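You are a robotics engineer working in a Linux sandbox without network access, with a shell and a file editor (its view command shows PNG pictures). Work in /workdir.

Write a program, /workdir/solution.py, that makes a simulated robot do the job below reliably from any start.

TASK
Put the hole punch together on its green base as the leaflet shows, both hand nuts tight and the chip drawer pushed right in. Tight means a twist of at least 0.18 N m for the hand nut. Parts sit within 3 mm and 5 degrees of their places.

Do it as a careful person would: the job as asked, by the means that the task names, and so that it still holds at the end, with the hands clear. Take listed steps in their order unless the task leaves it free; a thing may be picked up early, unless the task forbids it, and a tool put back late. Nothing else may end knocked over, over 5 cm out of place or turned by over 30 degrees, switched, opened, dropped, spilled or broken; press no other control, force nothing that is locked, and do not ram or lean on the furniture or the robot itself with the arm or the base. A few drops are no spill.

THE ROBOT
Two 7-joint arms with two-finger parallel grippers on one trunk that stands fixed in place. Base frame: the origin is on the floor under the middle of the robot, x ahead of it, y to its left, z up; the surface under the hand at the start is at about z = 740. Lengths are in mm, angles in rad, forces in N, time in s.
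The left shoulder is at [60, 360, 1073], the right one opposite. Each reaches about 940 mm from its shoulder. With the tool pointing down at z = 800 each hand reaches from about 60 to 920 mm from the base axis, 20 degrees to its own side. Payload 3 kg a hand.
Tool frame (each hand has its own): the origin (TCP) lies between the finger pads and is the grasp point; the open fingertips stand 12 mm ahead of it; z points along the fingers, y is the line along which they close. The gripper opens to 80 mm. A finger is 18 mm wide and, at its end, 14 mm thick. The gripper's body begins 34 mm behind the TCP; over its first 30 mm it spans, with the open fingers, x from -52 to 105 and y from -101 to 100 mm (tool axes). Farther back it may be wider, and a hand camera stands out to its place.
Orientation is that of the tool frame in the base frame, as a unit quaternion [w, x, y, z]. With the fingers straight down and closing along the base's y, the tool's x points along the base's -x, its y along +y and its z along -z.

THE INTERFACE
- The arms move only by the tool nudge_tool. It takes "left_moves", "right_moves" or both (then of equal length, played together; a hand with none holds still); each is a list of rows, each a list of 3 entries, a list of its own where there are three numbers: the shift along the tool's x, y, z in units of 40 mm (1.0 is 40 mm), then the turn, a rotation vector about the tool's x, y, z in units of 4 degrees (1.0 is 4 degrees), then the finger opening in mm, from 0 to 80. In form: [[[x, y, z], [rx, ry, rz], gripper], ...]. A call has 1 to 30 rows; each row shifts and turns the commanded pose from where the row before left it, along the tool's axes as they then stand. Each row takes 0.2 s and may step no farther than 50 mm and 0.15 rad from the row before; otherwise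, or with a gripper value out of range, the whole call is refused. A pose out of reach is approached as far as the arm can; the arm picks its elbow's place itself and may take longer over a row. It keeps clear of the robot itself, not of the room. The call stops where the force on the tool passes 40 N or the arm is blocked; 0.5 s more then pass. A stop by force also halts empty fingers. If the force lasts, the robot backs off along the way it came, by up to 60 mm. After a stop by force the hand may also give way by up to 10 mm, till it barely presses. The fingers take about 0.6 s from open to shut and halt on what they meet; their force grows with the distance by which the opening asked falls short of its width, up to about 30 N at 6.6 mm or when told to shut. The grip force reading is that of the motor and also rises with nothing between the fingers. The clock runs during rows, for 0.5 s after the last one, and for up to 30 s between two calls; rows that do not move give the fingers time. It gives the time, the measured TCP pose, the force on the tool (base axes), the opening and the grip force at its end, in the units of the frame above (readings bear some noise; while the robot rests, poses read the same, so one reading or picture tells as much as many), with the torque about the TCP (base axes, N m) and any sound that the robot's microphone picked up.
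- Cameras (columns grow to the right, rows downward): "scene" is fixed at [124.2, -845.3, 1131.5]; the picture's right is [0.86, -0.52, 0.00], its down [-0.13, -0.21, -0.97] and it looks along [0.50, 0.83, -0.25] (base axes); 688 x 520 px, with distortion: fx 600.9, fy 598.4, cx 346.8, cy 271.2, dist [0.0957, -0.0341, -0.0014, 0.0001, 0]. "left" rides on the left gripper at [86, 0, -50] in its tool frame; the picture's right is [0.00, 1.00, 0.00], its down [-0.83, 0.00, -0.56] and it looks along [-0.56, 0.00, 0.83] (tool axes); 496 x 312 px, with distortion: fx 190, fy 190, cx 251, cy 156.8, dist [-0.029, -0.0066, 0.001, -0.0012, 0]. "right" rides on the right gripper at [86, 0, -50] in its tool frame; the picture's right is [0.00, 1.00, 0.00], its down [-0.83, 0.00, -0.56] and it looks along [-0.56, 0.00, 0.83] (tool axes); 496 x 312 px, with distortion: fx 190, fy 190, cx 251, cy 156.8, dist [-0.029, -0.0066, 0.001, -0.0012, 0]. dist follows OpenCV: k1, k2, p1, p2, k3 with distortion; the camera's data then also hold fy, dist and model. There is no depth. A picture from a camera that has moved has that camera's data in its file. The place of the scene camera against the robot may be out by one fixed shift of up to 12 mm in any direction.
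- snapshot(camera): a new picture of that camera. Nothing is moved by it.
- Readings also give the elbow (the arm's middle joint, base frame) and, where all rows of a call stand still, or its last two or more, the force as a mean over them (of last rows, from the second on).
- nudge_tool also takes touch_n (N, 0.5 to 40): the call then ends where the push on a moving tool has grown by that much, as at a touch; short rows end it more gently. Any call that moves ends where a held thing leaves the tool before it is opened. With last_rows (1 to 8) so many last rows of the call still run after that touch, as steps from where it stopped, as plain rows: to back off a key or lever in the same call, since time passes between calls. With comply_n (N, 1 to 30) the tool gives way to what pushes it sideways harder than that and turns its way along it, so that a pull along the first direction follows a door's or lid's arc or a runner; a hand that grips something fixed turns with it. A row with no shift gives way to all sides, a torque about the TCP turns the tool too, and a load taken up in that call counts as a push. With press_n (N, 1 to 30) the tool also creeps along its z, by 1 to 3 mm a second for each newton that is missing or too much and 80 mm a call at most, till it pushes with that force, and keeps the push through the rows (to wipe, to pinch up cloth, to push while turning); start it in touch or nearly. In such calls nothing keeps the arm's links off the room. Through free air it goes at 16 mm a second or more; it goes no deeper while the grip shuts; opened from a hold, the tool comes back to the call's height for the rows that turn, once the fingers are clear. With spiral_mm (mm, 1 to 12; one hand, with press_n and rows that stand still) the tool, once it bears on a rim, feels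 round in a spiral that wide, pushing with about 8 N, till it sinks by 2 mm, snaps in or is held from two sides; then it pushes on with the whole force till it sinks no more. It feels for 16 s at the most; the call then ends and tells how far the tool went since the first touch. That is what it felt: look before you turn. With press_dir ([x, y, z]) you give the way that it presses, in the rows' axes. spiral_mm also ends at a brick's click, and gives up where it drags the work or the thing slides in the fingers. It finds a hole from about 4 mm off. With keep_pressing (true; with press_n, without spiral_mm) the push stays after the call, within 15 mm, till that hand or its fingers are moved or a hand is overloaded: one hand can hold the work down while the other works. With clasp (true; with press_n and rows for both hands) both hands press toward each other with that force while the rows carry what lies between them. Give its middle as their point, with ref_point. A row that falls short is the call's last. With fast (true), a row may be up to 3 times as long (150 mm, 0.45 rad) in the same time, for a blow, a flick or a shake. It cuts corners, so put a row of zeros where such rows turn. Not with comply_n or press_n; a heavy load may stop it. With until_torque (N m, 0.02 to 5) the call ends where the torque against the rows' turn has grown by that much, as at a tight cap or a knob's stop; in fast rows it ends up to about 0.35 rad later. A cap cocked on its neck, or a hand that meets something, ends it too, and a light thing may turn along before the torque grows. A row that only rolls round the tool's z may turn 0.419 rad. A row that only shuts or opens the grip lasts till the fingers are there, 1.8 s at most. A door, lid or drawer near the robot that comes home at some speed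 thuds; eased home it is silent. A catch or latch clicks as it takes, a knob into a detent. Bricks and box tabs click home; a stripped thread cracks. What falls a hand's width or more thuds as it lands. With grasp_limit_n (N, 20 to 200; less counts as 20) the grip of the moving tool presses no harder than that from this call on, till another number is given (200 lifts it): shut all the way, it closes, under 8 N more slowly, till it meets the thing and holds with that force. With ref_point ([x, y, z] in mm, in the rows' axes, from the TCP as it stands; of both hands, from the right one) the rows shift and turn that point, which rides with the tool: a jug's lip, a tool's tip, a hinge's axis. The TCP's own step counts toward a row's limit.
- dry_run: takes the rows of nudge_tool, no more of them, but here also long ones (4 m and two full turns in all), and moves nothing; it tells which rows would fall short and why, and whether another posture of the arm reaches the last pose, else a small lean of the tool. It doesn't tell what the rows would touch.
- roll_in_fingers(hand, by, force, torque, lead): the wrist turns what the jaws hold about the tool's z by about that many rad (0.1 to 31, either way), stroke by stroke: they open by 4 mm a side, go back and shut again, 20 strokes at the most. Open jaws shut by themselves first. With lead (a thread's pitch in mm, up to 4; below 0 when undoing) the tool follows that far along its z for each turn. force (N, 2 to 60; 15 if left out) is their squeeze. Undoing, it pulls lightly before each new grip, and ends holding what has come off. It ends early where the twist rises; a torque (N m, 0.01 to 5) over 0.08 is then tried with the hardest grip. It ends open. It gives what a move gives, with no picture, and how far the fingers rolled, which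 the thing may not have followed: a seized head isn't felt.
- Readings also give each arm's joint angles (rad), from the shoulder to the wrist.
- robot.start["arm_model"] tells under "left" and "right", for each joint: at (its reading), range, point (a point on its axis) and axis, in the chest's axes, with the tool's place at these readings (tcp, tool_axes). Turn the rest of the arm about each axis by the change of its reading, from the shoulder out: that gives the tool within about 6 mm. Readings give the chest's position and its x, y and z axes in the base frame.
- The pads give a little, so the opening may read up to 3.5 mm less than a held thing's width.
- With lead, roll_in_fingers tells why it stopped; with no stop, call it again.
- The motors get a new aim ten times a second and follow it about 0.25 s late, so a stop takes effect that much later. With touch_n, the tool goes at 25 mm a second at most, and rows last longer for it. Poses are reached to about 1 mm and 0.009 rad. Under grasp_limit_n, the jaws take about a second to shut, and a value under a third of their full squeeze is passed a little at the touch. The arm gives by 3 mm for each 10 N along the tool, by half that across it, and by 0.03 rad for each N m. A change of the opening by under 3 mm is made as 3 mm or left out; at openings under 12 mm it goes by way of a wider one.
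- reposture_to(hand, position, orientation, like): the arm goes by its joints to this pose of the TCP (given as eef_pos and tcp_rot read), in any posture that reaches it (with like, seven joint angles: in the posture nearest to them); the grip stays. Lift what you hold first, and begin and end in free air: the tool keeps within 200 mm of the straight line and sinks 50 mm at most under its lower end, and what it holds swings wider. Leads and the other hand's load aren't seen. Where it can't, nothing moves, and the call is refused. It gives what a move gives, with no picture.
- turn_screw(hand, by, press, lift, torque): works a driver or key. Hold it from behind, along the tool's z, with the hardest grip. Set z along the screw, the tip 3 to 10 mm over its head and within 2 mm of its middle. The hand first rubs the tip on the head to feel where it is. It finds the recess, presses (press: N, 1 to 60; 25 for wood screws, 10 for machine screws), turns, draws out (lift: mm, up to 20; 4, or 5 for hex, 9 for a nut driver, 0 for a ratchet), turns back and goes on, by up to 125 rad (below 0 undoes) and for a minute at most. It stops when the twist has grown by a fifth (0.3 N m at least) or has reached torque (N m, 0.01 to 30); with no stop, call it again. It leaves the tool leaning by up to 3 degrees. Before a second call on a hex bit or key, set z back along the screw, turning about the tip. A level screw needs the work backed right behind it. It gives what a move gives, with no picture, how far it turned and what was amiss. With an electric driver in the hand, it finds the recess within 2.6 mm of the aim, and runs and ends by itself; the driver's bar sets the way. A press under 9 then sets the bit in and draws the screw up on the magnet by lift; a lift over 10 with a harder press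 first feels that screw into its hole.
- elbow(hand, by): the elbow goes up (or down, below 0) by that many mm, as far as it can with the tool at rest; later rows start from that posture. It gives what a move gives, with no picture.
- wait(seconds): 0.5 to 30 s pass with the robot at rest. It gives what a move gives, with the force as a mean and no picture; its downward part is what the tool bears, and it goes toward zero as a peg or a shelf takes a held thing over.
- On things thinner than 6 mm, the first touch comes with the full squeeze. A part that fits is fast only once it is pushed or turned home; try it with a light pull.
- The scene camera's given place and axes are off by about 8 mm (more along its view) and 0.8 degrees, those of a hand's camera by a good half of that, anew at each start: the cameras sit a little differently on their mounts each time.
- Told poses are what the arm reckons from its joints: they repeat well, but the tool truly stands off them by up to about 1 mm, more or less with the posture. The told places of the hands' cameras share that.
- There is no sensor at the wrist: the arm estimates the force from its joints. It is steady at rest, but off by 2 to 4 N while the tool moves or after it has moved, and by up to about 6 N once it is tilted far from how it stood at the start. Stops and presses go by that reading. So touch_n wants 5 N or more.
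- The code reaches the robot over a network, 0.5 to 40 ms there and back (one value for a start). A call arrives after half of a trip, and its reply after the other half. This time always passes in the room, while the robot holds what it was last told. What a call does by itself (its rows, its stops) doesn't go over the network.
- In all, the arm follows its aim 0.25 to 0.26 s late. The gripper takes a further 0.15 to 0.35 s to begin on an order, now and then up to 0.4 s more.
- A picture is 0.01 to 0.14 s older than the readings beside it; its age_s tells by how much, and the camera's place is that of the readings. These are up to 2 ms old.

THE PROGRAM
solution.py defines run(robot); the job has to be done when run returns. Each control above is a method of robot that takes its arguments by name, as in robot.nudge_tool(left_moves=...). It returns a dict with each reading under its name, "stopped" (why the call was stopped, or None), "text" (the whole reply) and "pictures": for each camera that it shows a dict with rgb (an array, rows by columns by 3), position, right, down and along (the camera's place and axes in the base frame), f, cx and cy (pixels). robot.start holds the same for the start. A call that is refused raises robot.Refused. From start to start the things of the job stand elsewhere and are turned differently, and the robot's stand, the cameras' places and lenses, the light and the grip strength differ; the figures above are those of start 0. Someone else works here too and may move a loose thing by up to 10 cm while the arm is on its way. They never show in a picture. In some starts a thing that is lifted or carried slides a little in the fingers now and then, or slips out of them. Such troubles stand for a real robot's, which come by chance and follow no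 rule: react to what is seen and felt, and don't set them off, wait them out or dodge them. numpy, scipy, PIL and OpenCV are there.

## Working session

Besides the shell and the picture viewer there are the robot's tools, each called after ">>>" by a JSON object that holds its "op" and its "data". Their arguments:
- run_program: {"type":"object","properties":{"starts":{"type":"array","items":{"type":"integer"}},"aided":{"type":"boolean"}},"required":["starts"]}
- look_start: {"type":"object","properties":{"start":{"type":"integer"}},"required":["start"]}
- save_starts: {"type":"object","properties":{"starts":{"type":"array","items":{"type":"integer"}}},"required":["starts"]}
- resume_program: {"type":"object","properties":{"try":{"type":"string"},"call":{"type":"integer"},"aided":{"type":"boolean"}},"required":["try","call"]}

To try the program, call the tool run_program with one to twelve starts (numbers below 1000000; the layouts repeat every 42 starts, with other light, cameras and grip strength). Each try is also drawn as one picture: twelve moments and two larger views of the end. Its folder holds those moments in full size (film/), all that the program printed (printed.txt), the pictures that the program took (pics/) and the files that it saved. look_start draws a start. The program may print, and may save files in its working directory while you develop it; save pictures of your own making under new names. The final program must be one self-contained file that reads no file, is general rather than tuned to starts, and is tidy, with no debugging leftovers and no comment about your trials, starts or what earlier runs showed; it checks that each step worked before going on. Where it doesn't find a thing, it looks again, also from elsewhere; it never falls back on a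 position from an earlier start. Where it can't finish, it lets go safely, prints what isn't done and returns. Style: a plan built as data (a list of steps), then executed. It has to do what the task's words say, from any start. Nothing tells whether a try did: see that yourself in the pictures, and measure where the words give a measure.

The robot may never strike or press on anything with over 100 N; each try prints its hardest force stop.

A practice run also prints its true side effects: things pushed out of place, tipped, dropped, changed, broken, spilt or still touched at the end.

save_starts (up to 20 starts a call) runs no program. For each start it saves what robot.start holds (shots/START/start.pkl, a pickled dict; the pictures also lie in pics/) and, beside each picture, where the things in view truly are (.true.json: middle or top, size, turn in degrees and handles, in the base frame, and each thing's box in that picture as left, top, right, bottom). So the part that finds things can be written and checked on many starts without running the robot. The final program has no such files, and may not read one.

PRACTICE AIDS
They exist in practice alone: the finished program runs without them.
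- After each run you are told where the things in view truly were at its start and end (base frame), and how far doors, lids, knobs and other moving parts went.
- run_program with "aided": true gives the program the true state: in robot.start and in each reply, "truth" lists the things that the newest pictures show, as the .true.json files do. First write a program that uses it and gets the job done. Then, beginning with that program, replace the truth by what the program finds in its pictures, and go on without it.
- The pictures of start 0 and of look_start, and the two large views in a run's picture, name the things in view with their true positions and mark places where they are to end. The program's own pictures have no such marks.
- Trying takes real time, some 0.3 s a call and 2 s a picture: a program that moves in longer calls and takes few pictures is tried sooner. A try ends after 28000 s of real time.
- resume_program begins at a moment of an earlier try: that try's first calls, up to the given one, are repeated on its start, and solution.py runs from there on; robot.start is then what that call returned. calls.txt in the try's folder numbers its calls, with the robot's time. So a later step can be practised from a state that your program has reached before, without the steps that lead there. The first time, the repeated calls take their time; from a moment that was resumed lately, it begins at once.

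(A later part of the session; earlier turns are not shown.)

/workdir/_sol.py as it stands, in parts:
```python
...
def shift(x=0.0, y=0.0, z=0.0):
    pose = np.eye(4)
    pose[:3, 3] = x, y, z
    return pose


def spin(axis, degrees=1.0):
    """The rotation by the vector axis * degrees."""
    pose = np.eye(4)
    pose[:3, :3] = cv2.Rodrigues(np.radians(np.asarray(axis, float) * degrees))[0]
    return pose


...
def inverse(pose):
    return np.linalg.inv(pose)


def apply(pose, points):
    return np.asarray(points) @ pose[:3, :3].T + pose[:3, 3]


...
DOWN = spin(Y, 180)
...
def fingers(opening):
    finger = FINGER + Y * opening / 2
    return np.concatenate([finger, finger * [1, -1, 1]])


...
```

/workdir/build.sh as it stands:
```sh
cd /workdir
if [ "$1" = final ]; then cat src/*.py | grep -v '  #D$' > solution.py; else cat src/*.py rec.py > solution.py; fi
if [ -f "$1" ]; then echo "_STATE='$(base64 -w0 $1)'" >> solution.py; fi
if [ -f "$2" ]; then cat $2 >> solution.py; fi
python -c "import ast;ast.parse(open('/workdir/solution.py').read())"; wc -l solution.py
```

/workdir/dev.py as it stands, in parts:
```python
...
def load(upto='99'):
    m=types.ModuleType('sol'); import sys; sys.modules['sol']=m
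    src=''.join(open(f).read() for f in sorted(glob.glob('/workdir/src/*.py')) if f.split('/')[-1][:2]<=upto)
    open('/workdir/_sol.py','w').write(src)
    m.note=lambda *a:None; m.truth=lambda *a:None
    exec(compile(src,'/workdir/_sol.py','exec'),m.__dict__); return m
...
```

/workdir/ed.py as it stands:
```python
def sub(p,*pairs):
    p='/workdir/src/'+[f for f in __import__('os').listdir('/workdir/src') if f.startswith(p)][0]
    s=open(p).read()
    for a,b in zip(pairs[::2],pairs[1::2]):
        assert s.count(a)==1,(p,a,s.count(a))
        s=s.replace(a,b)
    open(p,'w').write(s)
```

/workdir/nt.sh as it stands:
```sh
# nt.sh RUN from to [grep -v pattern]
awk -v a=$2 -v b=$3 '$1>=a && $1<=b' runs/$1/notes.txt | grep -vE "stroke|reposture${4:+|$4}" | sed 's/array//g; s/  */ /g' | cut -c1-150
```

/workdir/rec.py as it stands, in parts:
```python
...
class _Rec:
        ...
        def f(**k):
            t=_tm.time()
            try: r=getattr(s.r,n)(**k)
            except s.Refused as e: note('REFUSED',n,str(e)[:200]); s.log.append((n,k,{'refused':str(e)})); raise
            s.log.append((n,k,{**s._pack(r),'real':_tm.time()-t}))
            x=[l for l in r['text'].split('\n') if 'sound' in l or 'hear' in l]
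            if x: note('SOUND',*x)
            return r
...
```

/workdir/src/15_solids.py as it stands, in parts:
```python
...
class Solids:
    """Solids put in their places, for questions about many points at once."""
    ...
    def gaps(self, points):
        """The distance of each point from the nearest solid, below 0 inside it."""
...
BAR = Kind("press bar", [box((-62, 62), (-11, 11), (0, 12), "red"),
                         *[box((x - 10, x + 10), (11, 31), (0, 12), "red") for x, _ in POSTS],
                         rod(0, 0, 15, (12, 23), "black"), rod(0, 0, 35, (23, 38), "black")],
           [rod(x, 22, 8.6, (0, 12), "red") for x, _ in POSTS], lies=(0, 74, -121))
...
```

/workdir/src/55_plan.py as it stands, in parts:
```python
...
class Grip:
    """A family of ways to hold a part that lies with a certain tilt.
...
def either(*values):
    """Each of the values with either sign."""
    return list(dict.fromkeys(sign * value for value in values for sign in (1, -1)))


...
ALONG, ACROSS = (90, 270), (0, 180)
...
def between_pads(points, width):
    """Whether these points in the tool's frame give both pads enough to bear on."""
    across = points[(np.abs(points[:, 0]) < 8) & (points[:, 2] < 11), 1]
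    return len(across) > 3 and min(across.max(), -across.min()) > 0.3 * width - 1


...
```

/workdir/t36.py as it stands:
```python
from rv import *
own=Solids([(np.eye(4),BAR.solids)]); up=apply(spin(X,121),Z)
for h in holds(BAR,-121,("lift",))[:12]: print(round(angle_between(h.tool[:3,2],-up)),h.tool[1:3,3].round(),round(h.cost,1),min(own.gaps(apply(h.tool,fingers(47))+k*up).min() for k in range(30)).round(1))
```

```bash
cd /workdir && cat src/20_arm.py | head -100; cat det.py; cat rv.py; cat t35.py
```

```text
# ---------------------------------------------------------------- arms

class Kinematics:
    """Forward and inverse kinematics of one arm, for many postures at once."""

    def __init__(self, model, chest):
        self.rest = np.array(model["at"])
        self.low, self.high = np.array(model["range"]).T
        self.points = apply(chest, model["point"])
        self.axes = unit(np.array(model["axis"]) @ chest[:3, :3].T)
        self.skews = np.array([np.cross(np.eye(3), axis) for axis in self.axes])
        self.tool = chest @ pose_of(model["tcp"], model["tool_axes"])
        self.shoulder = self.points[0]

    def forward(self, joints):
        """The tool's poses, and a point on and the direction of each joint's axis."""
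        angles = (joints - self.rest)[..., None, None]
        turns = np.eye(3) + np.sin(angles) * self.skews + (1 - np.cos(angles)) * (self.skews @ self.skews)
        links = np.tile(np.eye(4), (len(joints), 7, 1, 1))
        links[..., :3, :3] = turns
        links[..., :3, 3] = self.points - (turns @ self.points[..., None])[..., 0]
        for i in range(1, 7):
            links[:, i] = links[:, i - 1] @ links[:, i]
        rotations = links[..., :3, :3]
        points = (rotations @ self.points[..., None])[..., 0] + links[..., :3, 3]
        return links[:, 6] @ self.tool, points, (rotations @ self.axes[..., None])[..., 0]

    def converge(self, targets, joints, steps, upright=0.0):
        """Damped least squares; 'upright' draws the elbow into the arm's vertical plane."""
        for step in range(steps + 1):
            tools, points, axes = self.forward(joints)
            offset = (targets[:, :3, 3] - tools[:, :3, 3]) / 400
            twist = np.radians(turn_vector(targets[:, :3, :3] @ tools[:, :3, :3].transpose(0, 2, 1)))
            error = np.c_[offset, twist]
            if step == steps:
                break
            jacobian = np.concatenate([np.cross(axes, tools[:, None, :3, 3] - points) / 400, axes], axis=2)
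            solver = jacobian @ np.linalg.inv(jacobian.transpose(0, 2, 1) @ jacobian + 4e-4 * np.eye(6))
            change = (solver @ error[..., None])[..., 0]
            if upright and step < steps - 6:
                pull = -upright * joints * [0, 0, 1, 0, 0.5, 0, 0]
                change += pull - (solver @ (pull[:, None] @ jacobian).transpose(0, 2, 1))[..., 0]
            change /= np.maximum(1, np.abs(change).max(axis=1, keepdims=True) / 0.4)
            joints = np.clip(joints + change, self.low, self.high)
        return joints, np.linalg.norm(error, axis=1) < 0.003

    def postures(self, targets):
        """Elbow-up postures for these poses, and how much room each leaves at the joints."""
        seeds = np.tile(self.rest, (len(targets), 1))
        sweep = [bearing(t[:3, 3] - self.shoulder) - bearing(self.tool[:3, 3] - self.shoulder) for t in targets]
        roll = [heading(t) - heading(self.tool) - s for t, s in zip(targets, sweep)]
        seeds[:, 0] += np.radians(sweep) * np.sign(self.axes[0, 2])
        seeds[:, 6] += np.radians(roll) * np.sign(self.axes[6, 2])
        middle = (self.low[6] + self.high[6]) / 2
        seeds[:, 6] = middle + np.radians(wrapped(np.degrees(seeds[:, 6] - middle)))
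        joints, reached = self.converge(targets, np.clip(seeds, self.low, self.high), 24, upright=0.3)
        return joints, np.where(reached, self.room(joints), -1.0)

    def room(self, joints):
        """The least angle in rad to a joint's end or to the stretched elbow."""
        ends = np.minimum(joints - self.low, self.high - joints).min(axis=1)
        return np.minimum(ends, joints[:, 3] - 0.55)

    def track(self, joints, path):
        """The postures that the arm passes along a path, or None where it would fall short."""
        passed = [np.array([joints])]
        for pose in path:
            joints, reached = self.converge(pose[None], passed[-1], 4)
            if not reached[0]:
                return None
            passed.append(joints)
        return np.concatenate(passed[1:])


def pose_of(position, axes):
    pose = shift(*position)
    pose[:3, :3] = Rotation.from_matrix(np.transpose(axes)).as_matrix()
    return pose


def heading(tool):
    """The tool's turn about the vertical, counted from DOWN, with its lean taken out."""
    return bearing((swing(tool[:3, 2], -Z) @ tool)[:3, 0] * -1)


def interpolate(start, end, stride, winding=0):
    """Poses on the straight way from start to end; winding adds whole turns about the vertical."""
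    leans = [turn_vector(swing(-Z, pose[:3, 2])) for pose in (start, end)]
    roll = wrapped(heading(end) - heading(start)) + 360 * winding
    turning = np.hypot(roll, np.linalg.norm(leans[1] - leans[0]))
    count = int(max(1, np.ceil(distance(start, end) / stride), np.ceil(turning / 7.0)))
    return [placed(spin(leans[0] + t * (leans[1] - leans[0])) @ spin(Z, heading(start) + t * roll) @ DOWN,
                   start[:3, 3] + t * (end[:3, 3] - start[:3, 3])) for t in np.arange(1, count + 1) / count]
from vis import *
globals().update({k:v for k,v in S.__dict__.items() if k[0]!='_'})
def err(f,T):
    c=[t for t in T if t.kind is f.kind]; t=min(c,key=lambda t:np.linalg.norm(t.middle-f.middle))
    d=np.linalg.norm(t.middle-f.middle); a=angle_between(t.pose[:3,2],f.pose[:3,2])
    if f.kind in(SPRING,NUT,SPACER,PIN): a=min(a,180-a)
    if t.tilt<60: a=abs(min(angle_between(Z,f.pose[:3,2]),180)-t.tilt)
    if not f.kind.round: m=2 if f.kind is REST else 1; a=max(a,abs(wrapped(m*(bearing(t.pose[:3,0])-bearing(f.pose[:3,0]))))/m)
    return d,a
def one(s):
    H,V,L,b=calibrated(s); T=true_things(s); known=[b]; c=b.pose[:3,3]; area=Area(c-[330,570,0],c+[300,560,0]); out=[]; t0=time.time()
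    for k,n in ((BOARD,1),(DIE,1),(GUIDE,1),(REST,1),(BAR,1),(DRAWER,1),(NUT,2),(SPACER,2),(SPRING,4),(PIN,4)):
        if k is NUT: known+=find_clutter(V,area,known)
        F=search(k,V,area,known,n,k.lifts); known+=F
        out.append((k.name,n,[(f.support,*err(f,T),f.pose) for f in F]))
    pickle.dump([(t.kind.name,t.pose,t.kind.solids if t.kind.name in('leaflet','tray') else None) for t in known],open(f'scenes/{s}.pkl','wb'))
    return s,out,time.time()-t0
if __name__=='__main__':
    from multiprocessing import Pool
    cv2.setNumThreads(1)
    ss=[int(a) for a in sys.argv[1:]] or range(42)
    R=Pool(2).map(one,ss,1); pickle.dump(R,open('det.pkl','wb')); print('time',np.mean([r[2] for r in R]))
    for i in range(10):
        good=[];bad=[];msg=[]
        for s,out,_ in R:
            name,n,F=out[i]
            for j,f in enumerate(F):
                ok=f[1]<4.5 and f[2]<(30 if i==9 else 10)
                (good if ok else bad).append(f[:3])
                if j<n and not ok: msg.append('%d(%.2f %.0fmm %.0fdeg)'%(s,*f[:3]))
            if len(F)<n: msg.append('%d:only %d'%(s,len(F)))
        g=np.array(good+[(1,0,0)]); print(name,'good',len(g),'sup',np.percentile(g[:,0],[0,5,50]),'err',g[:,1:].mean(0),'false',np.sort([b[0] for b in bad if b[1]>10])[::-1][:4],*msg[:14])
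from vis import *
import re,os
globals().update({k:v for k,v in S.__dict__.items() if k[0]!='_'})
class Run:
    def __init__(s,name,cal=True):
        s.d='runs/'+name; s.L=dev.readlog(s.d); r=R(); r.start=s.L[0][2]
        for side in SIDES:
            if side not in r.start['pictures']: r.start['pictures'][side]=next(x[2]['pictures'][x[1]['camera']] for x in s.L if x[0]=='snapshot')
        s.H={k:Hand(r,k) for k in SIDES}
        for k,c in pickle.load(open(s.d+'/cal.pkl','rb')).items(): s.H[k].offset,s.H[k].mount,s.H[k].table_tint=c
        s.states=sorted(int(f[6:-4]) for f in os.listdir(s.d) if f.startswith('state_'))
        s.notes=[(int(l.split()[0]),l) for l in open(s.d+'/notes.txt') if l[0].isdigit()]
        if int(name[:3])<=31 and cal:
            for h in s.H.values(): h.offset,h.mount=np.eye(4),h.told_mount
            s.base=calibrate(s.job(34).base,[s.view(i) for i in range(3,35) if s.L[i][0]=='snapshot'])
    def view(s,i):
        while s.L[i][0]!='snapshot': i-=1
        c=s.L[i][1]['camera']; h=s.H[c]
        h.read(next(x[2] for x in s.L[i::-1] if c+'_width' in x[2]))
        return View(s.L[i][2]['pictures'][c],h)
    def job(s,i):
        st=pickle.load(open(s.d+'/state_%d.pkl'%max(n for n in s.states if n<=i),'rb')); j=Job(list(s.H.values()))
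        for n,p,seated,so in st['things']:
            t=Thing(KIND.get(n) or StandIn(n,[Solid(*x) for x in so]),p); j.things.append(t)
            if seated: j.seated.append(t)
            if n=='base': j.base=t
        return j
    def true(s,i): return s.L[i][2].get('truth',[])
    def hovers(s,kind):
        out=[]
        for (n,l),(m,k) in zip(s.notes,s.notes[1:]):
            if 'MOVE '+kind in l:
                m=next(m for m,k in s.notes if m>n and 'refit' in k)
                p=np.array(re.search(r'\[(.*?)\]',l)[1].split(),float); j=s.job(n)
                t=min([t for t in j.things if t.kind.name==kind],key=lambda t:np.linalg.norm(t.middle-p)); out.append((m,t,j.without(t)))
        return out
    def held(s,kind):
        """(call, estimated middle, truth) at each line-up's end"""
        out=[]; cur=None
        for (n,l),(m,k) in zip(s.notes,s.notes[1:]):
            if 'MOVE' in l: cur=l
            if 'TRUE' in l and 'insert' in k and 'MOVE '+kind in cur:
                a,b=re.findall(r'\[(.*?)\]',l)[:2]; out.append((n,np.array(b.split(),float),np.array(a.split(','),float),float(l.split()[-1])))
        return out
from rv import *
for kind in FITTING:
    print(kind.name,[(lie,len(holds(kind,lie,("fit",))),len(holds(kind,lie,("lift",))),len(holds(kind,lie,("drag",)))) for lie in dict.fromkeys(kind.lies+((180,) if kind is NUT else ()))])
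for lie in BAR.lies[1:]: print(lie,[(round(angle_between(apply(spin(X,lie),h.tool[:3,2]),-Z)),h.tool[1:3,3].round().tolist(),round(h.cost,1)) for h in holds(BAR,lie,("fit","lift"))][:7])
```

```bash
cd /workdir && export OMP_NUM_THREADS=1 OPENBLAS_NUM_THREADS=1 && python t35.py && cat > t37.py <<'E'
from rv import *
own=Solids([(np.eye(4),BAR.solids)])
for lie in (-121,74):
  up=spin(X,-lie)
  print(lie)
  for z in (30,32,34,36,39,42):
    for bite in (14,10,7):
      row=[]
      for yaw in (90,):
       for pitch in either(45,52,35,18):
        corner = 12*np.cos(np.radians(pitch))+9.5*abs(np.sin(np.radians(pitch)))
        tool=shift(0,0,z)@up@spin(Z,yaw)@shift(z=corner-bite)@spin(Y,pitch)@DOWN
        g=min(own.gaps(apply(tool,fingers(35+min(6+h,12)))+h*up[:3,2]).min() for h in range(0,30))
        row.append('%d:%.1f%s'%(pitch,g,'' if between_pads(apply(inverse(tool),BAR.points),35) else 'x'))
      print(z,bite,*row)
E
python t37.py
```

```text
die plate [(0, 100, 164, 168)]
spacer [(0, 10, 28, 0)]
guide block [(0, 2, 120, 4), (90, 0, 26, 0), (-90, 0, 26, 0)]
hand nut [(0, 15, 36, 0), (90, 3, 18, 0), (180, 0, 8, 0)]
spring [(0, 10, 40, 0), (90, 8, 211, 0)]
pin [(84, 20, 622, 0), (0, 10, 8, 0), (180, 0, 2, 0)]
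press bar [(0, 120, 16, 0), (74, 0, 72, 0), (-121, 0, 20, 0)]
chip drawer [(0, 18, 0, 40)]
74 [(45, [1.0, 32.0], 0.0), (45, [1.0, 36.0], 0.5), (52, [1.0, 32.0], 0.6), (35, [1.0, 32.0], 0.8), (52, [1.0, 36.0], 1.1), (35, [1.0, 36.0], 1.3), (35, [1.0, 36.0], 1.3)]
-121 [(45, [-1.0, 35.0], 0.5), (52, [-1.0, 36.0], 1.1), (35, [-1.0, 35.0], 1.3), (18, [-0.0, 36.0], 2.8), (52, [-4.0, 33.0], 3.1), (35, [-5.0, 33.0], 3.3), (45, [-7.0, 32.0], 4.5)]
-121
30 14 45:-3.9 -45:-6.0 52:-3.9 -52:-6.0 35:-3.3 -35:-5.9 18:-2.1 -18:-4.9
30 10 45:-3.9 -45:-6.0 52:-3.9 -52:-6.0 35:-3.3 -35:-5.8 18:-2.1 -18:-4.0
30 7 45:-3.9 -45:-6.0 52:-3.9 -52:-5.9 35:-3.3 -35:-5.7 18:-2.1 -18:-3.3
32 14 45:-2.5 -45:-6.0 52:-2.6 -52:-6.0 35:-2.3 -35:-6.0 18:-0.6 -18:-4.2
32 10 45:-2.5 -45:-6.0 52:-2.6 -52:-6.0 35:-2.3 -35:-5.9 18:-0.6 -18:-3.2
32 7 45:-2.5 -45:-6.0 52:-2.6 -52:-6.0 35:-2.3 -35:-5.3 18:-0.6 -18:-2.5
34 14 45:-1.3 -45:-6.0 52:-1.4 -52:-6.0 35:-0.8 -35:-6.0 18:0.5 -18:-2.9
34 10 45:-1.3 -45:-5.9 52:-1.4 -52:-5.9 35:-0.8 -35:-6.0 18:0.5 -18:-2.5
34 7 45:-1.3 -45:-5.8 52:-1.4 -52:-5.9 35:-0.8 -35:-5.0 18:0.5 -18:-1.5
36 14 45:-0.1 -45:-6.0 52:-0.0 -52:-6.0 35:0.3 -35:-5.9 18:2.4 -18:-2.1
36 10 45:-0.1 -45:-6.0 52:-0.0 -52:-6.0 35:0.3 -35:-5.7 18:2.2 -18:-1.0
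36 7 45:-0.1 -45:-6.0 52:-0.0 -52:-6.0 35:0.3 -35:-4.9 18:2.2 -18:-0.6
39 14 45:2.3 -45:-6.0 52:2.2 -52:-6.0 35:2.8 -35:-5.7 18:3.0 -18:-0.6
39 10 45:2.3 -45:-6.0 52:2.2 -52:-6.0 35:2.8 -35:-4.8 18:3.0 -18:0.3
39 7 45:2.3 -45:-5.9 52:2.2 -52:-6.0 35:2.8 -35:-4.0 18:3.0 -18:1.0
42 14 45:3.0 -45:-6.0 52:3.0 -52:-6.0 35:3.0 -35:-5.9 18:3.0 -18:0.6
42 10 45:3.0 -45:-5.8 52:3.0 -52:-6.0 35:3.0 -35:-3.8 18:3.0 -18:2.0
42 7 45:3.0 -45:-5.8 52:3.0 -52:-6.0 35:3.0 -35:-3.1 18:3.0 -18:2.7
74
30 14 45:-5.8 -45:3.0 52:-5.9 -52:3.0 35:-2.3 -35:3.0 18:3.0 -18:3.0
30 10 45:-4.3 -45:3.0 52:-5.9 -52:3.0 35:-0.4 -35:3.0 18:3.0 -18:3.0
30 7 45:-3.0 -45:3.0 52:-5.8 -52:3.0 35:1.0 -35:3.0 18:3.0 -18:3.0
32 14 45:-5.6 -45:3.0 52:-6.0 -52:3.0 35:-1.0 -35:3.0 18:3.0 -18:3.0
32 10 45:-3.4 -45:3.0 52:-6.0 -52:3.0 35:0.9 -35:3.0 18:3.0 -18:3.0
32 7 45:-1.5 -45:3.0 52:-4.5 -52:3.0 35:2.6 -35:3.0 18:3.0 -18:3.0
34 14 45:-3.7 -45:3.0 52:-5.9 -52:3.0 35:0.7 -35:3.0 18:3.0 -18:3.0
34 10 45:-1.9 -45:3.0 52:-5.4 -52:3.0 35:2.8 -35:3.0 18:3.0 -18:3.0
34 7 45:-0.6 -45:3.0 52:-3.2 -52:3.0 35:3.0 -35:3.0 18:3.0 -18:3.0
36 14 45:-2.7 -45:3.0 52:-5.8 -52:3.0 35:2.3 -35:3.0 18:3.0 -18:3.0
36 10 45:-0.5 -45:3.0 52:-3.7 -52:3.0 35:3.0 -35:3.0 18:3.0 -18:3.0
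36 7 45:1.1 -45:3.0 52:-2.5 -52:3.0 35:3.0 -35:3.0 18:3.0 -18:3.0
39 14 45:0.3 -45:3.0 52:-2.8 -52:3.0 35:3.0 -35:3.0 18:3.0 -18:3.0
39 10 45:1.4 -45:3.0 52:-1.7 -52:3.0 35:3.0 -35:3.0 18:3.0 -18:3.0
39 7 45:3.0 -45:3.0 52:-0.8 -52:3.0 35:3.0 -35:3.0 18:3.0 -18:3.0
42 14 45:3.0 -45:3.0 52:0.2 -52:3.0 35:3.0 -35:3.0 18:3.0 -18:3.0
42 10 45:3.0 -45:3.0 52:1.3 -52:3.0 35:3.0 -35:3.0 18:3.0 -18:3.0
42 7 45:3.0 -45:3.0 52:2.1 -52:3.0 35:3.0 -35:3.0 18:3.0 -18:3.0
```

```bash
cd /workdir && export OMP_NUM_THREADS=1 OPENBLAS_NUM_THREADS=1 && python - <<'E'
from ed import sub
sub('55','''    *[Grip(BAR, tilt, "lift", [(0, 0, z) for z in (32, 36)], 35, (14, 10, 7), ALONG, either(45, 52, 35, 18)) for tilt in either(90)],
''','''    Grip(BAR, 90, "lift", [(0, 0, 32)], 35, (14, 10, 7), ALONG, either(45, 52, 35, 18)),
    Grip(BAR, -90, "lift", [(0, 0, 39)], 35, (14, 10, 7), ALONG, either(45, 52, 35, 18)),
''')
E
sh build.sh && python t35.py && python t36.py && sh build.sh runs/055_start211/state_527.pkl
```

```text
2129 solution.py
die plate [(0, 100, 164, 168)]
spacer [(0, 10, 28, 0)]
guide block [(0, 2, 120, 4), (90, 0, 26, 0), (-90, 0, 26, 0)]
hand nut [(0, 15, 36, 0), (90, 3, 18, 0), (180, 0, 8, 0)]
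spring [(0, 10, 40, 0), (90, 8, 211, 0)]
pin [(84, 20, 622, 0), (0, 10, 8, 0), (180, 0, 2, 0)]
press bar [(0, 120, 16, 0), (74, 0, 34, 0), (-121, 0, 28, 0)]
chip drawer [(0, 18, 0, 40)]
74 [(45, [1.0, 32.0], 0.0), (52, [1.0, 32.0], 0.6), (35, [1.0, 32.0], 0.8), (45, [5.0, 33.0], 2.0), (18, [0.0, 32.0], 2.2), (18, [0.0, 32.0], 2.2), (52, [5.0, 33.0], 2.6)]
-121 [(45, [-1.0, 38.0], 0.0), (52, [-1.0, 39.0], 0.6), (35, [-1.0, 38.0], 0.8), (45, [-4.0, 36.0], 2.0), (18, [-0.0, 39.0], 2.2), (52, [-4.0, 36.0], 2.6), (35, [-5.0, 36.0], 2.8)]
45 [-1. 38.] 0.0 2.3
52 [-1. 39.] 0.6 2.2
35 [-1. 38.] 0.8 2.8
45 [-4. 36.] 2.0 2.3
18 [-0. 39.] 2.2 5.3
52 [-4. 36.] 2.6 2.2
35 [-5. 36.] 2.8 2.8
45 [-7. 35.] 4.0 2.3
18 [-4. 37.] 4.2 4.8
18 [-4. 37.] 4.2 0.3
52 [-7. 35.] 4.6 2.2
35 [-7. 35.] 4.8 2.8
2130 solution.py
```

>>> {"op": "resume_program", "data": {"try": "054_start211", "call": 601, "aided": true}}

```text
start 211: the program ran to its end; ended at 1721 s after 104 calls; force stops 0; side effects: none; picture: runs/059_start211/film.png
truly, at the start (base frame, mm): die plate middle [708.0, 247.0, 751.0], turned 1.0 degrees; guide block middle [665.0, 410.0, 775.0], turned -178.0 degrees; brass spacer middle [614.0, -161.0, 758.0], turned -90.0 degrees; brass spacer middle [658.0, -161.0, 758.0], turned -90.0 degrees; return spring middle [420.0, -64.0, 753.0], turned -170.0 degrees; punch pin middle [482.0, 13.0, 745.0], turned -14.0 degrees; return spring middle [412.0, -168.0, 753.0], turned -26.0 degrees; punch pin middle [777.0, -366.0, 745.0], turned 24.0 degrees; return spring middle [661.0, -284.0, 753.0], turned 166.0 degrees; punch pin middle [757.0, 40.0, 745.0], turned -85.0 degrees; return spring middle [533.0, -126.0, 753.0], turned -3.0 degrees;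 punch pin middle [795.0, -19.0, 745.0], turned -25.0 degrees; press bar middle [577.0, 127.0, 759.0], turned -100.0 degrees; chip drawer middle [496.0, -327.0, 748.0], turned -126.0 degrees; hand nut middle [657.0, -228.0, 748.0], turned -113.0 degrees; hand nut middle [895.0, -233.0, 748.0], turned -149.0 degrees
truly, at the end (base frame, mm): die plate middle [680.0, 100.0, 771.0], turned -90.0 degrees; guide block middle [680.0, 100.0, 814.0], turned -90.0 degrees; return spring middle [670.0, 84.0, 806.0], turned 175.0 degrees; punch pin middle [670.0, 52.0, 803.0], turned 135.0 degrees; return spring middle [670.0, 148.0, 806.0], turned -52.0 degrees; punch pin middle [670.0, 115.0, 803.0], turned 152.0 degrees; return spring middle [671.0, 115.0, 806.0], turned 158.0 degrees; punch pin middle [670.0, 84.0, 803.0], turned -18.0 degrees; return spring middle [670.0, 52.0, 806.0], turned 52.0 degrees; punch pin middle [671.0, 148.0, 803.0], turned 14.0 degrees; press bar middle [676.0, 99.0, 847.0], turned -90.0 degrees; chip drawer middle [658.0, 100.0, 750.0], turned -90.0 degrees; hand nut middle [692.0, 22.0, 805.0], turned -95.0 degrees; hand nut middle [692.0, 178.0, 805.0], turned -123.0 degrees; brass letter middle [638.0, 495.0, 760.0], turned 2.0 degrees; type galley middle [665.0, 525.0, 744.0], turned -90.0 degrees
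```

```bash
cd /workdir && sh nt.sh 059_start211 0 999 "zzzz" | cut -c1-220 | head -70
```

```text
0 STEP slip the press bar over the posts
0 MOVE press bar fit left [577.4 126.5 759. ] -> [670. 99.7 828. ] w 35 47.0 47.0 cost 0 0 0
3 refit press bar 0.00 [577.5 126.4 759. ] [ 0.1 -0.2 0. ] tilt 0
3 look_around [577.4 126.5 759. ]
9 sits press bar 0.00 [676.2 99.7 847.5] [-0.6 0. 0.5] tilt 1
9 stuck press bar 0.00 [676.8 99.7 847. ] tilt 0
9 found press bar 1 (0, 8) (([470., 150., 759.]), 0.09)
9 found press bar 1 (28, 34, 57)
9 look_for press bar
45 refit chip drawer 0.47 [ 496.3 -326.9 748.1] [-0.2 -0.1 0. ] tilt 0
45 sits press bar 0.00 [674.7 99.2 848. ] [-2.1 -0.5 1. ] tilt 1
45 stuck press bar 0.00 [676.8 99.7 847. ] tilt 0
45 found press bar 1 (0, 8) (([469., 149., 759.]), 0.2)
45 MOVE press bar lift left [469.1 149.4 758.6] -> [479.3 25.1 760.3] w 35 47.0 47.0 cost 0 0 0
47 refit press bar 0.39 [468.3 150.2 758.7] [-0.8 0.8 0.1] tilt 121
49 at grip [ 0.1 -0.5 0.2] 
50 width 33.9 [-0.7 1.1 -0.1]
57 refit press bar 0.09 [467. 32. 769.3] [ 2.7 -1.9 -1. ] tilt 42
57 look_around [464.2 33.9 770.3]
62 sits press bar 0.00 [676.8 99.5 847.2] [ 0. -0.2 0.2] tilt 0
62 stuck press bar 0.00 [676.8 99.7 847. ] tilt 0
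62 found press bar 1 (0, 8) (([460., 37., 759.]), 0.25)
62 TRUE [460.0, 37.0, 759.0] est [459.9 36.6 759. ] yaw 60.0 tilt 0
62 MOVE press bar fit left [459.9 36.6 759. ] -> [670. 99.7 828. ] w 35 47.0 47.0 cost 0 0 0
66 refit press bar 0.29 [459.3 36.4 758.9] [-0.5 -0.2 -0.1] tilt 0
68 at grip [-0.1 -0.1 -0.6] 
69 width 34.9 [ 1.2 0. -1.2]
73 in hand 0.62 [-0. 0.1 0.3] [ 0.3 0.1 -0.1]
73 correction 0.42 [ 0. -0.4 -0.3]
73 off [0.7 0.2 0.5] 0.2
75 in hand 0.61 [-0. -0. 0.3] [ 0.3 0.1 -0.2]
75 correction 0.43 [ 0. -0.2 -0.3]
75 off [ 0.6 0.3 -0.1] 0.2
75 TRUE [676.0, 99.0, 872.0] est [676.3 99.2 871.9] yaw -90.0 tilt 0
76 insert 25.2 of 25.0 [ 0.1 -0.4 -25.2] [-0.5 0.4 -0.9] 
79 sits press bar 0.36 [676.4 99.4 845.9] [-0.4 -0.3 -1.1] tilt 1
79 TRUE [676.0, 99.0, 847.0] est [676.8 99.7 847. ] yaw -90.0 tilt 0
79 STEP start the chip drawer in its slot
79 MOVE chip drawer fit right [ 496.3 -326.9 748.1] -> [628. 99.7 742.1] w 24 36.0 36.0 cost 0 1 0
84 refit chip drawer 0.38 [ 497.6 -327.9 748. ] [ 1.3 -0.9 -0.1] tilt 0
86 at grip [0.4 0.1 0.4] 
87 width 23.6 [1. 0.9 0.4]
89 off [-1. 0.8 -0. ] 0.2
90 off [-0.1 0.1 -1.1] 0.2
91 off [-0.8 0.1 0.9] 0.3
91 TRUE [583.0, 100.0, 749.0] est [584.9 99.8 749.3] yaw -90.0 tilt 0
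92 insert 44.0 of 44.0 [44. 0.2 0.2] [ 1.1 -1.1 -2. ] 
95 sits chip drawer 0.39 [627.7 99.8 750.5] [-0.8 0.1 0.4] tilt 3
95 TRUE [627.0, 100.0, 750.0] est [628.5 99.7 750.1] yaw -90.0 tilt 2
95 STEP push the chip drawer right in
95 push 0.03466619459429559
98 pushed -0.09326150476297906 [-13.3 0.6 0.4] 
101 drawer 0.5093807330856689 [-0. 0.7 -0.4]
101 TRUE [658.0, 100.0, 750.0] est [658.5 99.7 750. ] yaw -90.0 tilt 0
102 travel True [ 379. 477.9 1082. ] [ 380. 480. 1080.]
102 END real 139 s, in calls 121 s
```

```bash
cd /workdir && export OMP_NUM_THREADS=1 OPENBLAS_NUM_THREADS=1 && sh build.sh && cat det_new.txt | cut -c1-250 && cp -r scenes scenes_keep && time python det.py > det_new2.txt 2>&1; cut -c1-250 det_new2.txt
```

```text
2129 solution.py
time 25.65018427939642
board good 43 sup [0.19 0.23 0.27] err [0.74 0.22] false []
die plate good 43 sup [0.3  0.33 0.38] err [0.61 0.23] false []
guide block good 38 sup [0.16 0.24 0.3 ] err [0.73 1.85] false [] 10(0.42 1mm 14deg) 15(0.36 1mm 13deg) 29(0.30 1mm 12deg) 33(0.25 1mm 13deg) 34(0.31 1mm 17deg)
slat rest good 43 sup [0.23 0.24 0.29] err [0.65 0.26] false []
press bar good 43 sup [0.21 0.23 0.28] err [0.54 0.22] false []
chip drawer good 43 sup [0.41 0.43 0.5 ] err [0.54 0.24] false []
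hand nut good 79 sup [0.2  0.22 0.33] err [0.58 0.  ] false [] 0(0.31 1mm 10deg) 2(0.35 1mm 30deg) 25(0.33 0mm 21deg) 33(0.28 2mm 20deg) 36(0.43 1mm 28deg) 38(0.31 1mm 22deg)
spacer good 85 sup [0.17 0.19 0.25] err [0.74 0.  ] false []
spring good 169 sup [0.19 0.38 0.58] err [0.6  0.01] false []
pin good 167 sup [0.1  0.2  0.33] err [0.76 2.12] false [0.01] 16(0.01 24mm 84deg) 24(0.30 6mm 0deg)
Still running in the background as job /tmp/bash_jobs.1000/c4958631d54e (pid 10314).
```

```bash
cd /workdir && cut -c1-300 det_new2.txt; ls -la det*.txt
```

```text
time 29.95580391656785
board good 43 sup [0.19 0.23 0.27] err [0.74 0.22] false []
die plate good 43 sup [0.3  0.33 0.38] err [0.61 0.23] false []
guide block good 38 sup [0.16 0.24 0.3 ] err [0.73 1.85] false [] 10(0.42 1mm 14deg) 15(0.36 1mm 13deg) 29(0.30 1mm 12deg) 33(0.25 1mm 13deg) 34(0.31 1mm 17deg)
slat rest good 43 sup [0.23 0.24 0.29] err [0.65 0.26] false []
press bar good 43 sup [0.21 0.23 0.28] err [0.54 0.22] false []
chip drawer good 43 sup [0.41 0.43 0.5 ] err [0.54 0.24] false []
hand nut good 79 sup [0.2  0.22 0.33] err [0.58 0.  ] false [] 0(0.31 1mm 10deg) 2(0.35 1mm 30deg) 25(0.33 0mm 21deg) 33(0.28 2mm 20deg) 36(0.43 1mm 28deg) 38(0.31 1mm 22deg)
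spacer good 85 sup [0.17 0.19 0.25] err [0.74 0.  ] false []
spring good 169 sup [0.19 0.37 0.58] err [0.6  0.01] false []
pin good 167 sup [0.12 0.21 0.32] err [0.78 2.18] false [0.1] 3(0.10 224mm 8deg) 24(0.30 6mm 0deg)
-rw-r--r-- 1 agent agent 756 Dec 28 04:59 det.txt
-rw-r--r-- 1 agent agent 901 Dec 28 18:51 det_new.txt
-rw-r--r-- 1 agent agent 899 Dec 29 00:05 det_new2.txt
```

```bash
cd /workdir && export OMP_NUM_THREADS=1 OPENBLAS_NUM_THREADS=1 && python - <<'E'
import pickle
R=pickle.load(open('det.pkl','rb'))
for s,out,_ in R:
    if s in (3,16,24): print(s,[(round(f[0],2),round(f[1],1),round(f[2]),f[3][:3,3].round().tolist()) for f in out[9][2]])
E
cat src/45_find.py | sed -n 40,241p
```

```text
3 [(np.float64(0.34), np.float64(0.4), 0, [756.0, -228.0, 743.0]), (np.float64(0.28), np.float64(0.5), 0, [458.0, 2.0, 743.0]), (np.float64(0.24), np.float64(0.4), 12, [575.0, 62.0, 743.0]), (np.float64(0.1), np.float64(223.7), 8, [562.0, -332.0, 743.0])]
16 [(np.float64(0.38), np.float64(1.1), 2, [651.0, -241.0, 743.0]), (np.float64(0.35), np.float64(0.4), 0, [684.0, 255.0, 743.0]), (np.float64(0.27), np.float64(0.8), 2, [801.0, -147.0, 743.0]), (np.float64(0.25), np.float64(3.7), 12, [524.0, -54.0, 743.0])]
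24 [(np.float64(0.3), np.float64(5.9), 0, [548.0, 256.0, 740.0]), (np.float64(0.34), np.float64(0.6), 13, [647.0, 112.0, 743.0]), (np.float64(0.32), np.float64(0.4), 12, [606.0, 17.0, 743.0]), (np.float64(0.22), np.float64(1.0), 1, [317.0, -5.0, 743.0])]


def resting(kind, tilt, lift):
    """The pose of a thing that rests with its middle over the origin."""
    pose = spin(X, tilt) @ shift(*-kind.middle)
    return shift(0, 0, TABLE + lift + kind.fringe - apply(pose, kind.points)[:, 2].min()) @ pose


def guesses(kind, views, area, known, count, lifts):
    """The poses at which the kind's cross-section goes best with the colours seen from above.

    A long thing that has fallen over shows as a strip, which may face either way.
    """
    area = Area(area.low, area.high, 4.0 if kind.radius > 50 else 2.0)
    found, span = [], area.step * np.ceil(kind.radius / area.step + 3)
    around = Area([-span, -span], [span + 1, span + 1], area.step)
    coloured = [solid for solid in kind.solids if solid.colour == kind.colour]
    for tilt, lift in itertools.product(kind.lies, lifts):
        rest, facings = resting(kind, tilt, lift), (0,)
        body = apply(rest, kind.solids[0].corners)
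        height = apply(rest, kind.middle)[2] - 1.5 if tilt % 180 else min(body[:, 2].max(), TABLE + lift + 46) - 2
        if tilt and not kind.round:
            rest, height, facings = shift(*-body[:, :2].mean(axis=0)) @ rest, body[:, 2].mean(), (0, 180)
        shares = area.blend(views, kind.colour, height, known)
        yaws = [0] if kind.round and tilt % 180 == 0 else range(0, 360, 6 if kind.radius > 50 else 12)
        best, best_yaw = np.zeros_like(shares), np.zeros_like(shares)
        for yaw in yaws:
            gaps = Solids([(spin(Z, yaw) @ rest, coloured)]).gaps(around.level(height).reshape(-1, 3))
            inside, ring = gaps < 0, (gaps > 1) & (gaps < 3 * area.step)
            stencil = np.float32(inside / inside.sum() - ring / ring.sum()).reshape(around.grid.shape[:2])
            scores = signal.fftconvolve(shares, stencil[::-1, ::-1], "same")
            best_yaw[scores > best] = yaw
            best = np.maximum(best, scores)
        peaks = (best > 0.22) & (best == ndimage.maximum_filter(best, int(kind.radius / area.step) | 1))
        found += [(score / len(facings), shift(*place) @ spin(Z, yaw + facing) @ rest)
                  for score, place, yaw in zip(best[peaks], area.grid[peaks], best_yaw[peaks]) for facing in facings]
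    return [Thing(kind, pose) for _, pose in sorted(found, key=lambda guess: -guess[0])[:count]]


def visible_points(thing, view, others):
    """The pixels of those of the thing's inner points that a view shows, and their share of all.

    Upright steel mirrors the table, so of a standing pin only the head counts.
    """
    points = apply(thing.pose, thing.kind.core)
    if thing.kind is PIN and thing.tilt < 45:
        points = points[thing.kind.core[:, 2] > 42]
    pixels = view.project(points)
    shown = view.shows(pixels) & ~others.crossed(points, view.camera[:3, 3])
    return pixels[shown], shown.mean()


def best_views(thing, views, others, count=4):
    blockers = solids_of(others)
    merits = np.array([visible_points(thing, view, blockers)[1] ** 2 / np.linalg.norm(thing.middle - view.camera[:3, 3])
                       for view in views])
    return [views[i] for i in np.argsort(-merits)[:count] if merits[i] > 0.25 * merits.max()]


def colour_fill(thing, views, others):
    """The share of the thing's place that has its colour; less where it is hardly seen."""
    blockers, filled, weights = solids_of(others), 0.0, 0.2
    for view in views:
        pixels, share = visible_points(thing, view, blockers)
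        weight = share * (200 / np.linalg.norm(thing.middle - view.camera[:3, 3])) ** 2
        if share:
            filled += weight * view.likeness(thing.kind.colour, pixels[None]).mean()
            weights += weight
    return filled / weights


def neighbours(thing, things):
    return [other for other in things if other is not thing
            and np.linalg.norm(other.middle - thing.middle) < other.kind.radius + thing.kind.radius + 70]


def confirm(guess, views, known, spread=(4, 4, 2, 4, 4, 5), reaches=(8, 5, 3, 2)):
    """The guess fitted to the best views; its support then tells both edges and colour."""
    others = neighbours(guess, known)
    thing = fit(guess, best_views(guess, views, others), others, spread, reaches)
    thing.support *= colour_fill(thing, views, others) ** 2
    return thing


def likelier(expected, free):
    """The fit that keeps to what is expected, unless the free one is clearly the better."""
    return free if free.support > 1.25 * expected.support + 0.05 else expected


def rested(thing, views, known):
    """The thing fitted anew as it would rest on a level top, if it is about there or has nothing else to rest on."""
    kind, axis, points = thing.kind, thing.pose[:3, 2], apply(thing.pose, thing.kind.points)
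    alone = kind.round and solids_of(neighbours(thing, known)).gaps(points).min() > 6
    tilt = min(kind.lies, key=lambda tilt: abs(wrapped(tilt - thing.lie)))
    hinge = unit(np.cross(Z, axis)) if kind.round else thing.pose[:3, 0]
    turn = turn_vector(swing(apply(spin(hinge, -tilt), axis), Z))
    height = min((apply(resting(kind, tilt, lift), kind.middle)[2] for lift in ([0] if alone else kind.lifts)),
                 key=lambda height: abs(height - thing.middle[2]))
    if not alone and (np.linalg.norm(turn) > 10 or not -7 < thing.middle[2] - height < 5):
        return thing
    level = Thing(kind, nudged(thing.pose, np.r_[0, 0, height - thing.middle[2], turn], kind.middle))
    level = confirm(level, views, known, (2, 2, 0.1, 0.05, 0.05, 3), (5, 3, 2))
    return level if alone or points[:, 2].min() < TABLE - 2 else likelier(level, thing)


def clashes(thing, things, share=0.15):
    return (solids_of(neighbours(thing, things)).gaps(apply(thing.pose, thing.kind.core)) < 0).mean() > share


def variants(guess, views, known):
    """Those of the guess and its lookalikes that have room and about the right colour, and are worth a fit."""
    kind, others = guess.kind, neighbours(guess, known)
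    things = [Thing(kind, guess.pose @ turn) for turn in (np.eye(4), *kind.lookalikes)]
    fills = np.array([0 if clashes(thing, others, 0.25) else colour_fill(thing, views, others) for thing in things])
    least, most = (0.5, 2 if guess.tilt < 45 else 1) if kind is PIN else (0.35, 5)
    return [things[i] for i in np.argsort(-fills)[:most] if fills[i] > least]


def stand_ins(things):
    return [thing for thing in things if isinstance(thing.kind, StandIn)]


def credit(thing, known):
    """The thing's support, lessened where it would reach into the table or have fallen over, which few parts do.

    That of a pin is also lessened where it could not stand, among edges of its own colour and at clutter.
    """
    points = apply(thing.pose, thing.kind.points)
    unlikely = points[:, 2].min() < TABLE - 3.5 or thing.tilt > 45 and thing.kind not in (SPRING, PIN)
    support = thing.support * (0.6 if unlikely else 1)
    if thing.kind is not PIN:
        return support
    alike = [other for other in known if other.kind is not PIN and other.kind.colour == PIN.colour]
    foot = points[points[:, 2] < points[:, 2].min() + 3].mean(axis=0)
    borne = 45 < thing.tilt < 135 or min(foot[2] - TABLE, *solids_of(known).gaps(foot[None])) < 6
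    propped = thing.tilt > 45 or solids_of([other for other in known if other not in alike]).gaps(points).min() < 4
    doubt = max(0.75 * (solids_of(alike).gaps(points) < 9).mean(), 0.9 * (solids_of(stand_ins(known)).gaps(points) < 20).mean())
    return support * (1 - doubt) * (1 if borne and propped else 0.3)


def search(kind, views, area, known, count, lifts):
    """Up to so many things of a kind that aren't known yet, the best supported first."""
    found = []
    for guess in guesses(kind, views, area, known, 100 if kind is PIN else 3 * count + 5 * len(kind.lies), lifts):
        sure = [thing for thing in found if credit(thing, known) > (0.25 if kind is PIN else 0.45)]
        if len(sure) >= count:
            break
        tried, found = found + [confirm(variant, views, known) for variant in variants(guess, views, known + sure)], []
        for thing in sorted(tried, key=lambda thing: -credit(thing, known)):
            if thing.support > 0.05 and not clashes(thing, known, 0.25) and not clashes(thing, found):
                found.append(thing)
    found = [rested(thing, views, known) for thing in found[:count]]
    return [Thing(kind, thing.pose, credit(thing, known)) for thing in found]


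def vacant(stand_in, views):
    """Whether the views show bare table where a stand-in was thought to be."""
    ground = apply(stand_in.pose, stand_in.kind.solids[-1].filling(12)) * [1, 1, 0] + TABLE * Z
    bare, shown = np.zeros((2, len(ground)))
    for view in views:
        pixels = view.project(ground)
        bare += view.likeness("table", pixels[None])[0] * view.shows(pixels)
        shown += view.shows(pixels)
    return (bare / shown.clip(1)).mean() > 0.88


def find_clutter(views, area, known):
    """Stand-ins for the larger things on the table that are no part of the punch.

    Those that reach the back of the area are taken for leaflets on their stands, the others for loaded trays.
    """
    bare = np.zeros(area.grid.shape[:2], np.float32)
    for view in views:
        share, weight = area.seen(view, "table", TABLE, [])
        bare = np.maximum(bare, cv2.blur(share * (weight > 0.03), (3, 3)))
    for thing in known:
        for solid in thing.kind.solids:
            area.cover(bare, apply(thing.pose, solid.corners), 1)
    covered = ndimage.binary_opening(bare < 0.6, np.ones((11, 11)))
    covered |= ndimage.binary_closing(covered, np.ones((9, 9)))
    labels, count = ndimage.label(covered)
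    clutter = []
    for region in (labels == label for label in range(1, count + 1)):
        points = area.grid[region][:, :2]
        if region[-1].any():
            columns = np.flatnonzero(region.any(axis=0))
            front = area.grid[region.argmax(axis=0)[columns], columns]
            nearest = front[front[:, 0] <= np.percentile(front[:, 0], 60), :2]
            line = cv2.fitLine(np.float32(nearest), cv2.DIST_L1, 0, 0.01, 0.01)[:, 0]
            pose = shift(*line[2:], TABLE) @ spin(Z, bearing(line) % 180 - 180)
            local = apply(inverse(pose), front)
            ends = local[np.abs(local[:, 1]) < 20, 0]
            sides = ends.min() - 4, ends.max() + 4
            sheet, lip = box(sides, (0, 340), (-100, 5), "steel"), box(sides, (-3, 30), (0, 16), "steel")
            sheet.pose = spin(X, 55) @ sheet.pose
            clutter.append(Thing(StandIn("leaflet", [sheet, lip]), pose))
        elif len(points) * area.step ** 2 > 1500:
            middle, size, yaw = cv2.minAreaRect(np.float32(points))
            tiers = [box(*np.outer(np.maximum(np.array(size) - inset, 10), [-0.5, 0.5]), (0, height), "steel")
                     for inset, height in ((6, 8), (44, 33))]
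            clutter.append(Thing(StandIn("tray", tiers), shift(*middle, TABLE) @ spin(Z, yaw)))
    return clutter
```

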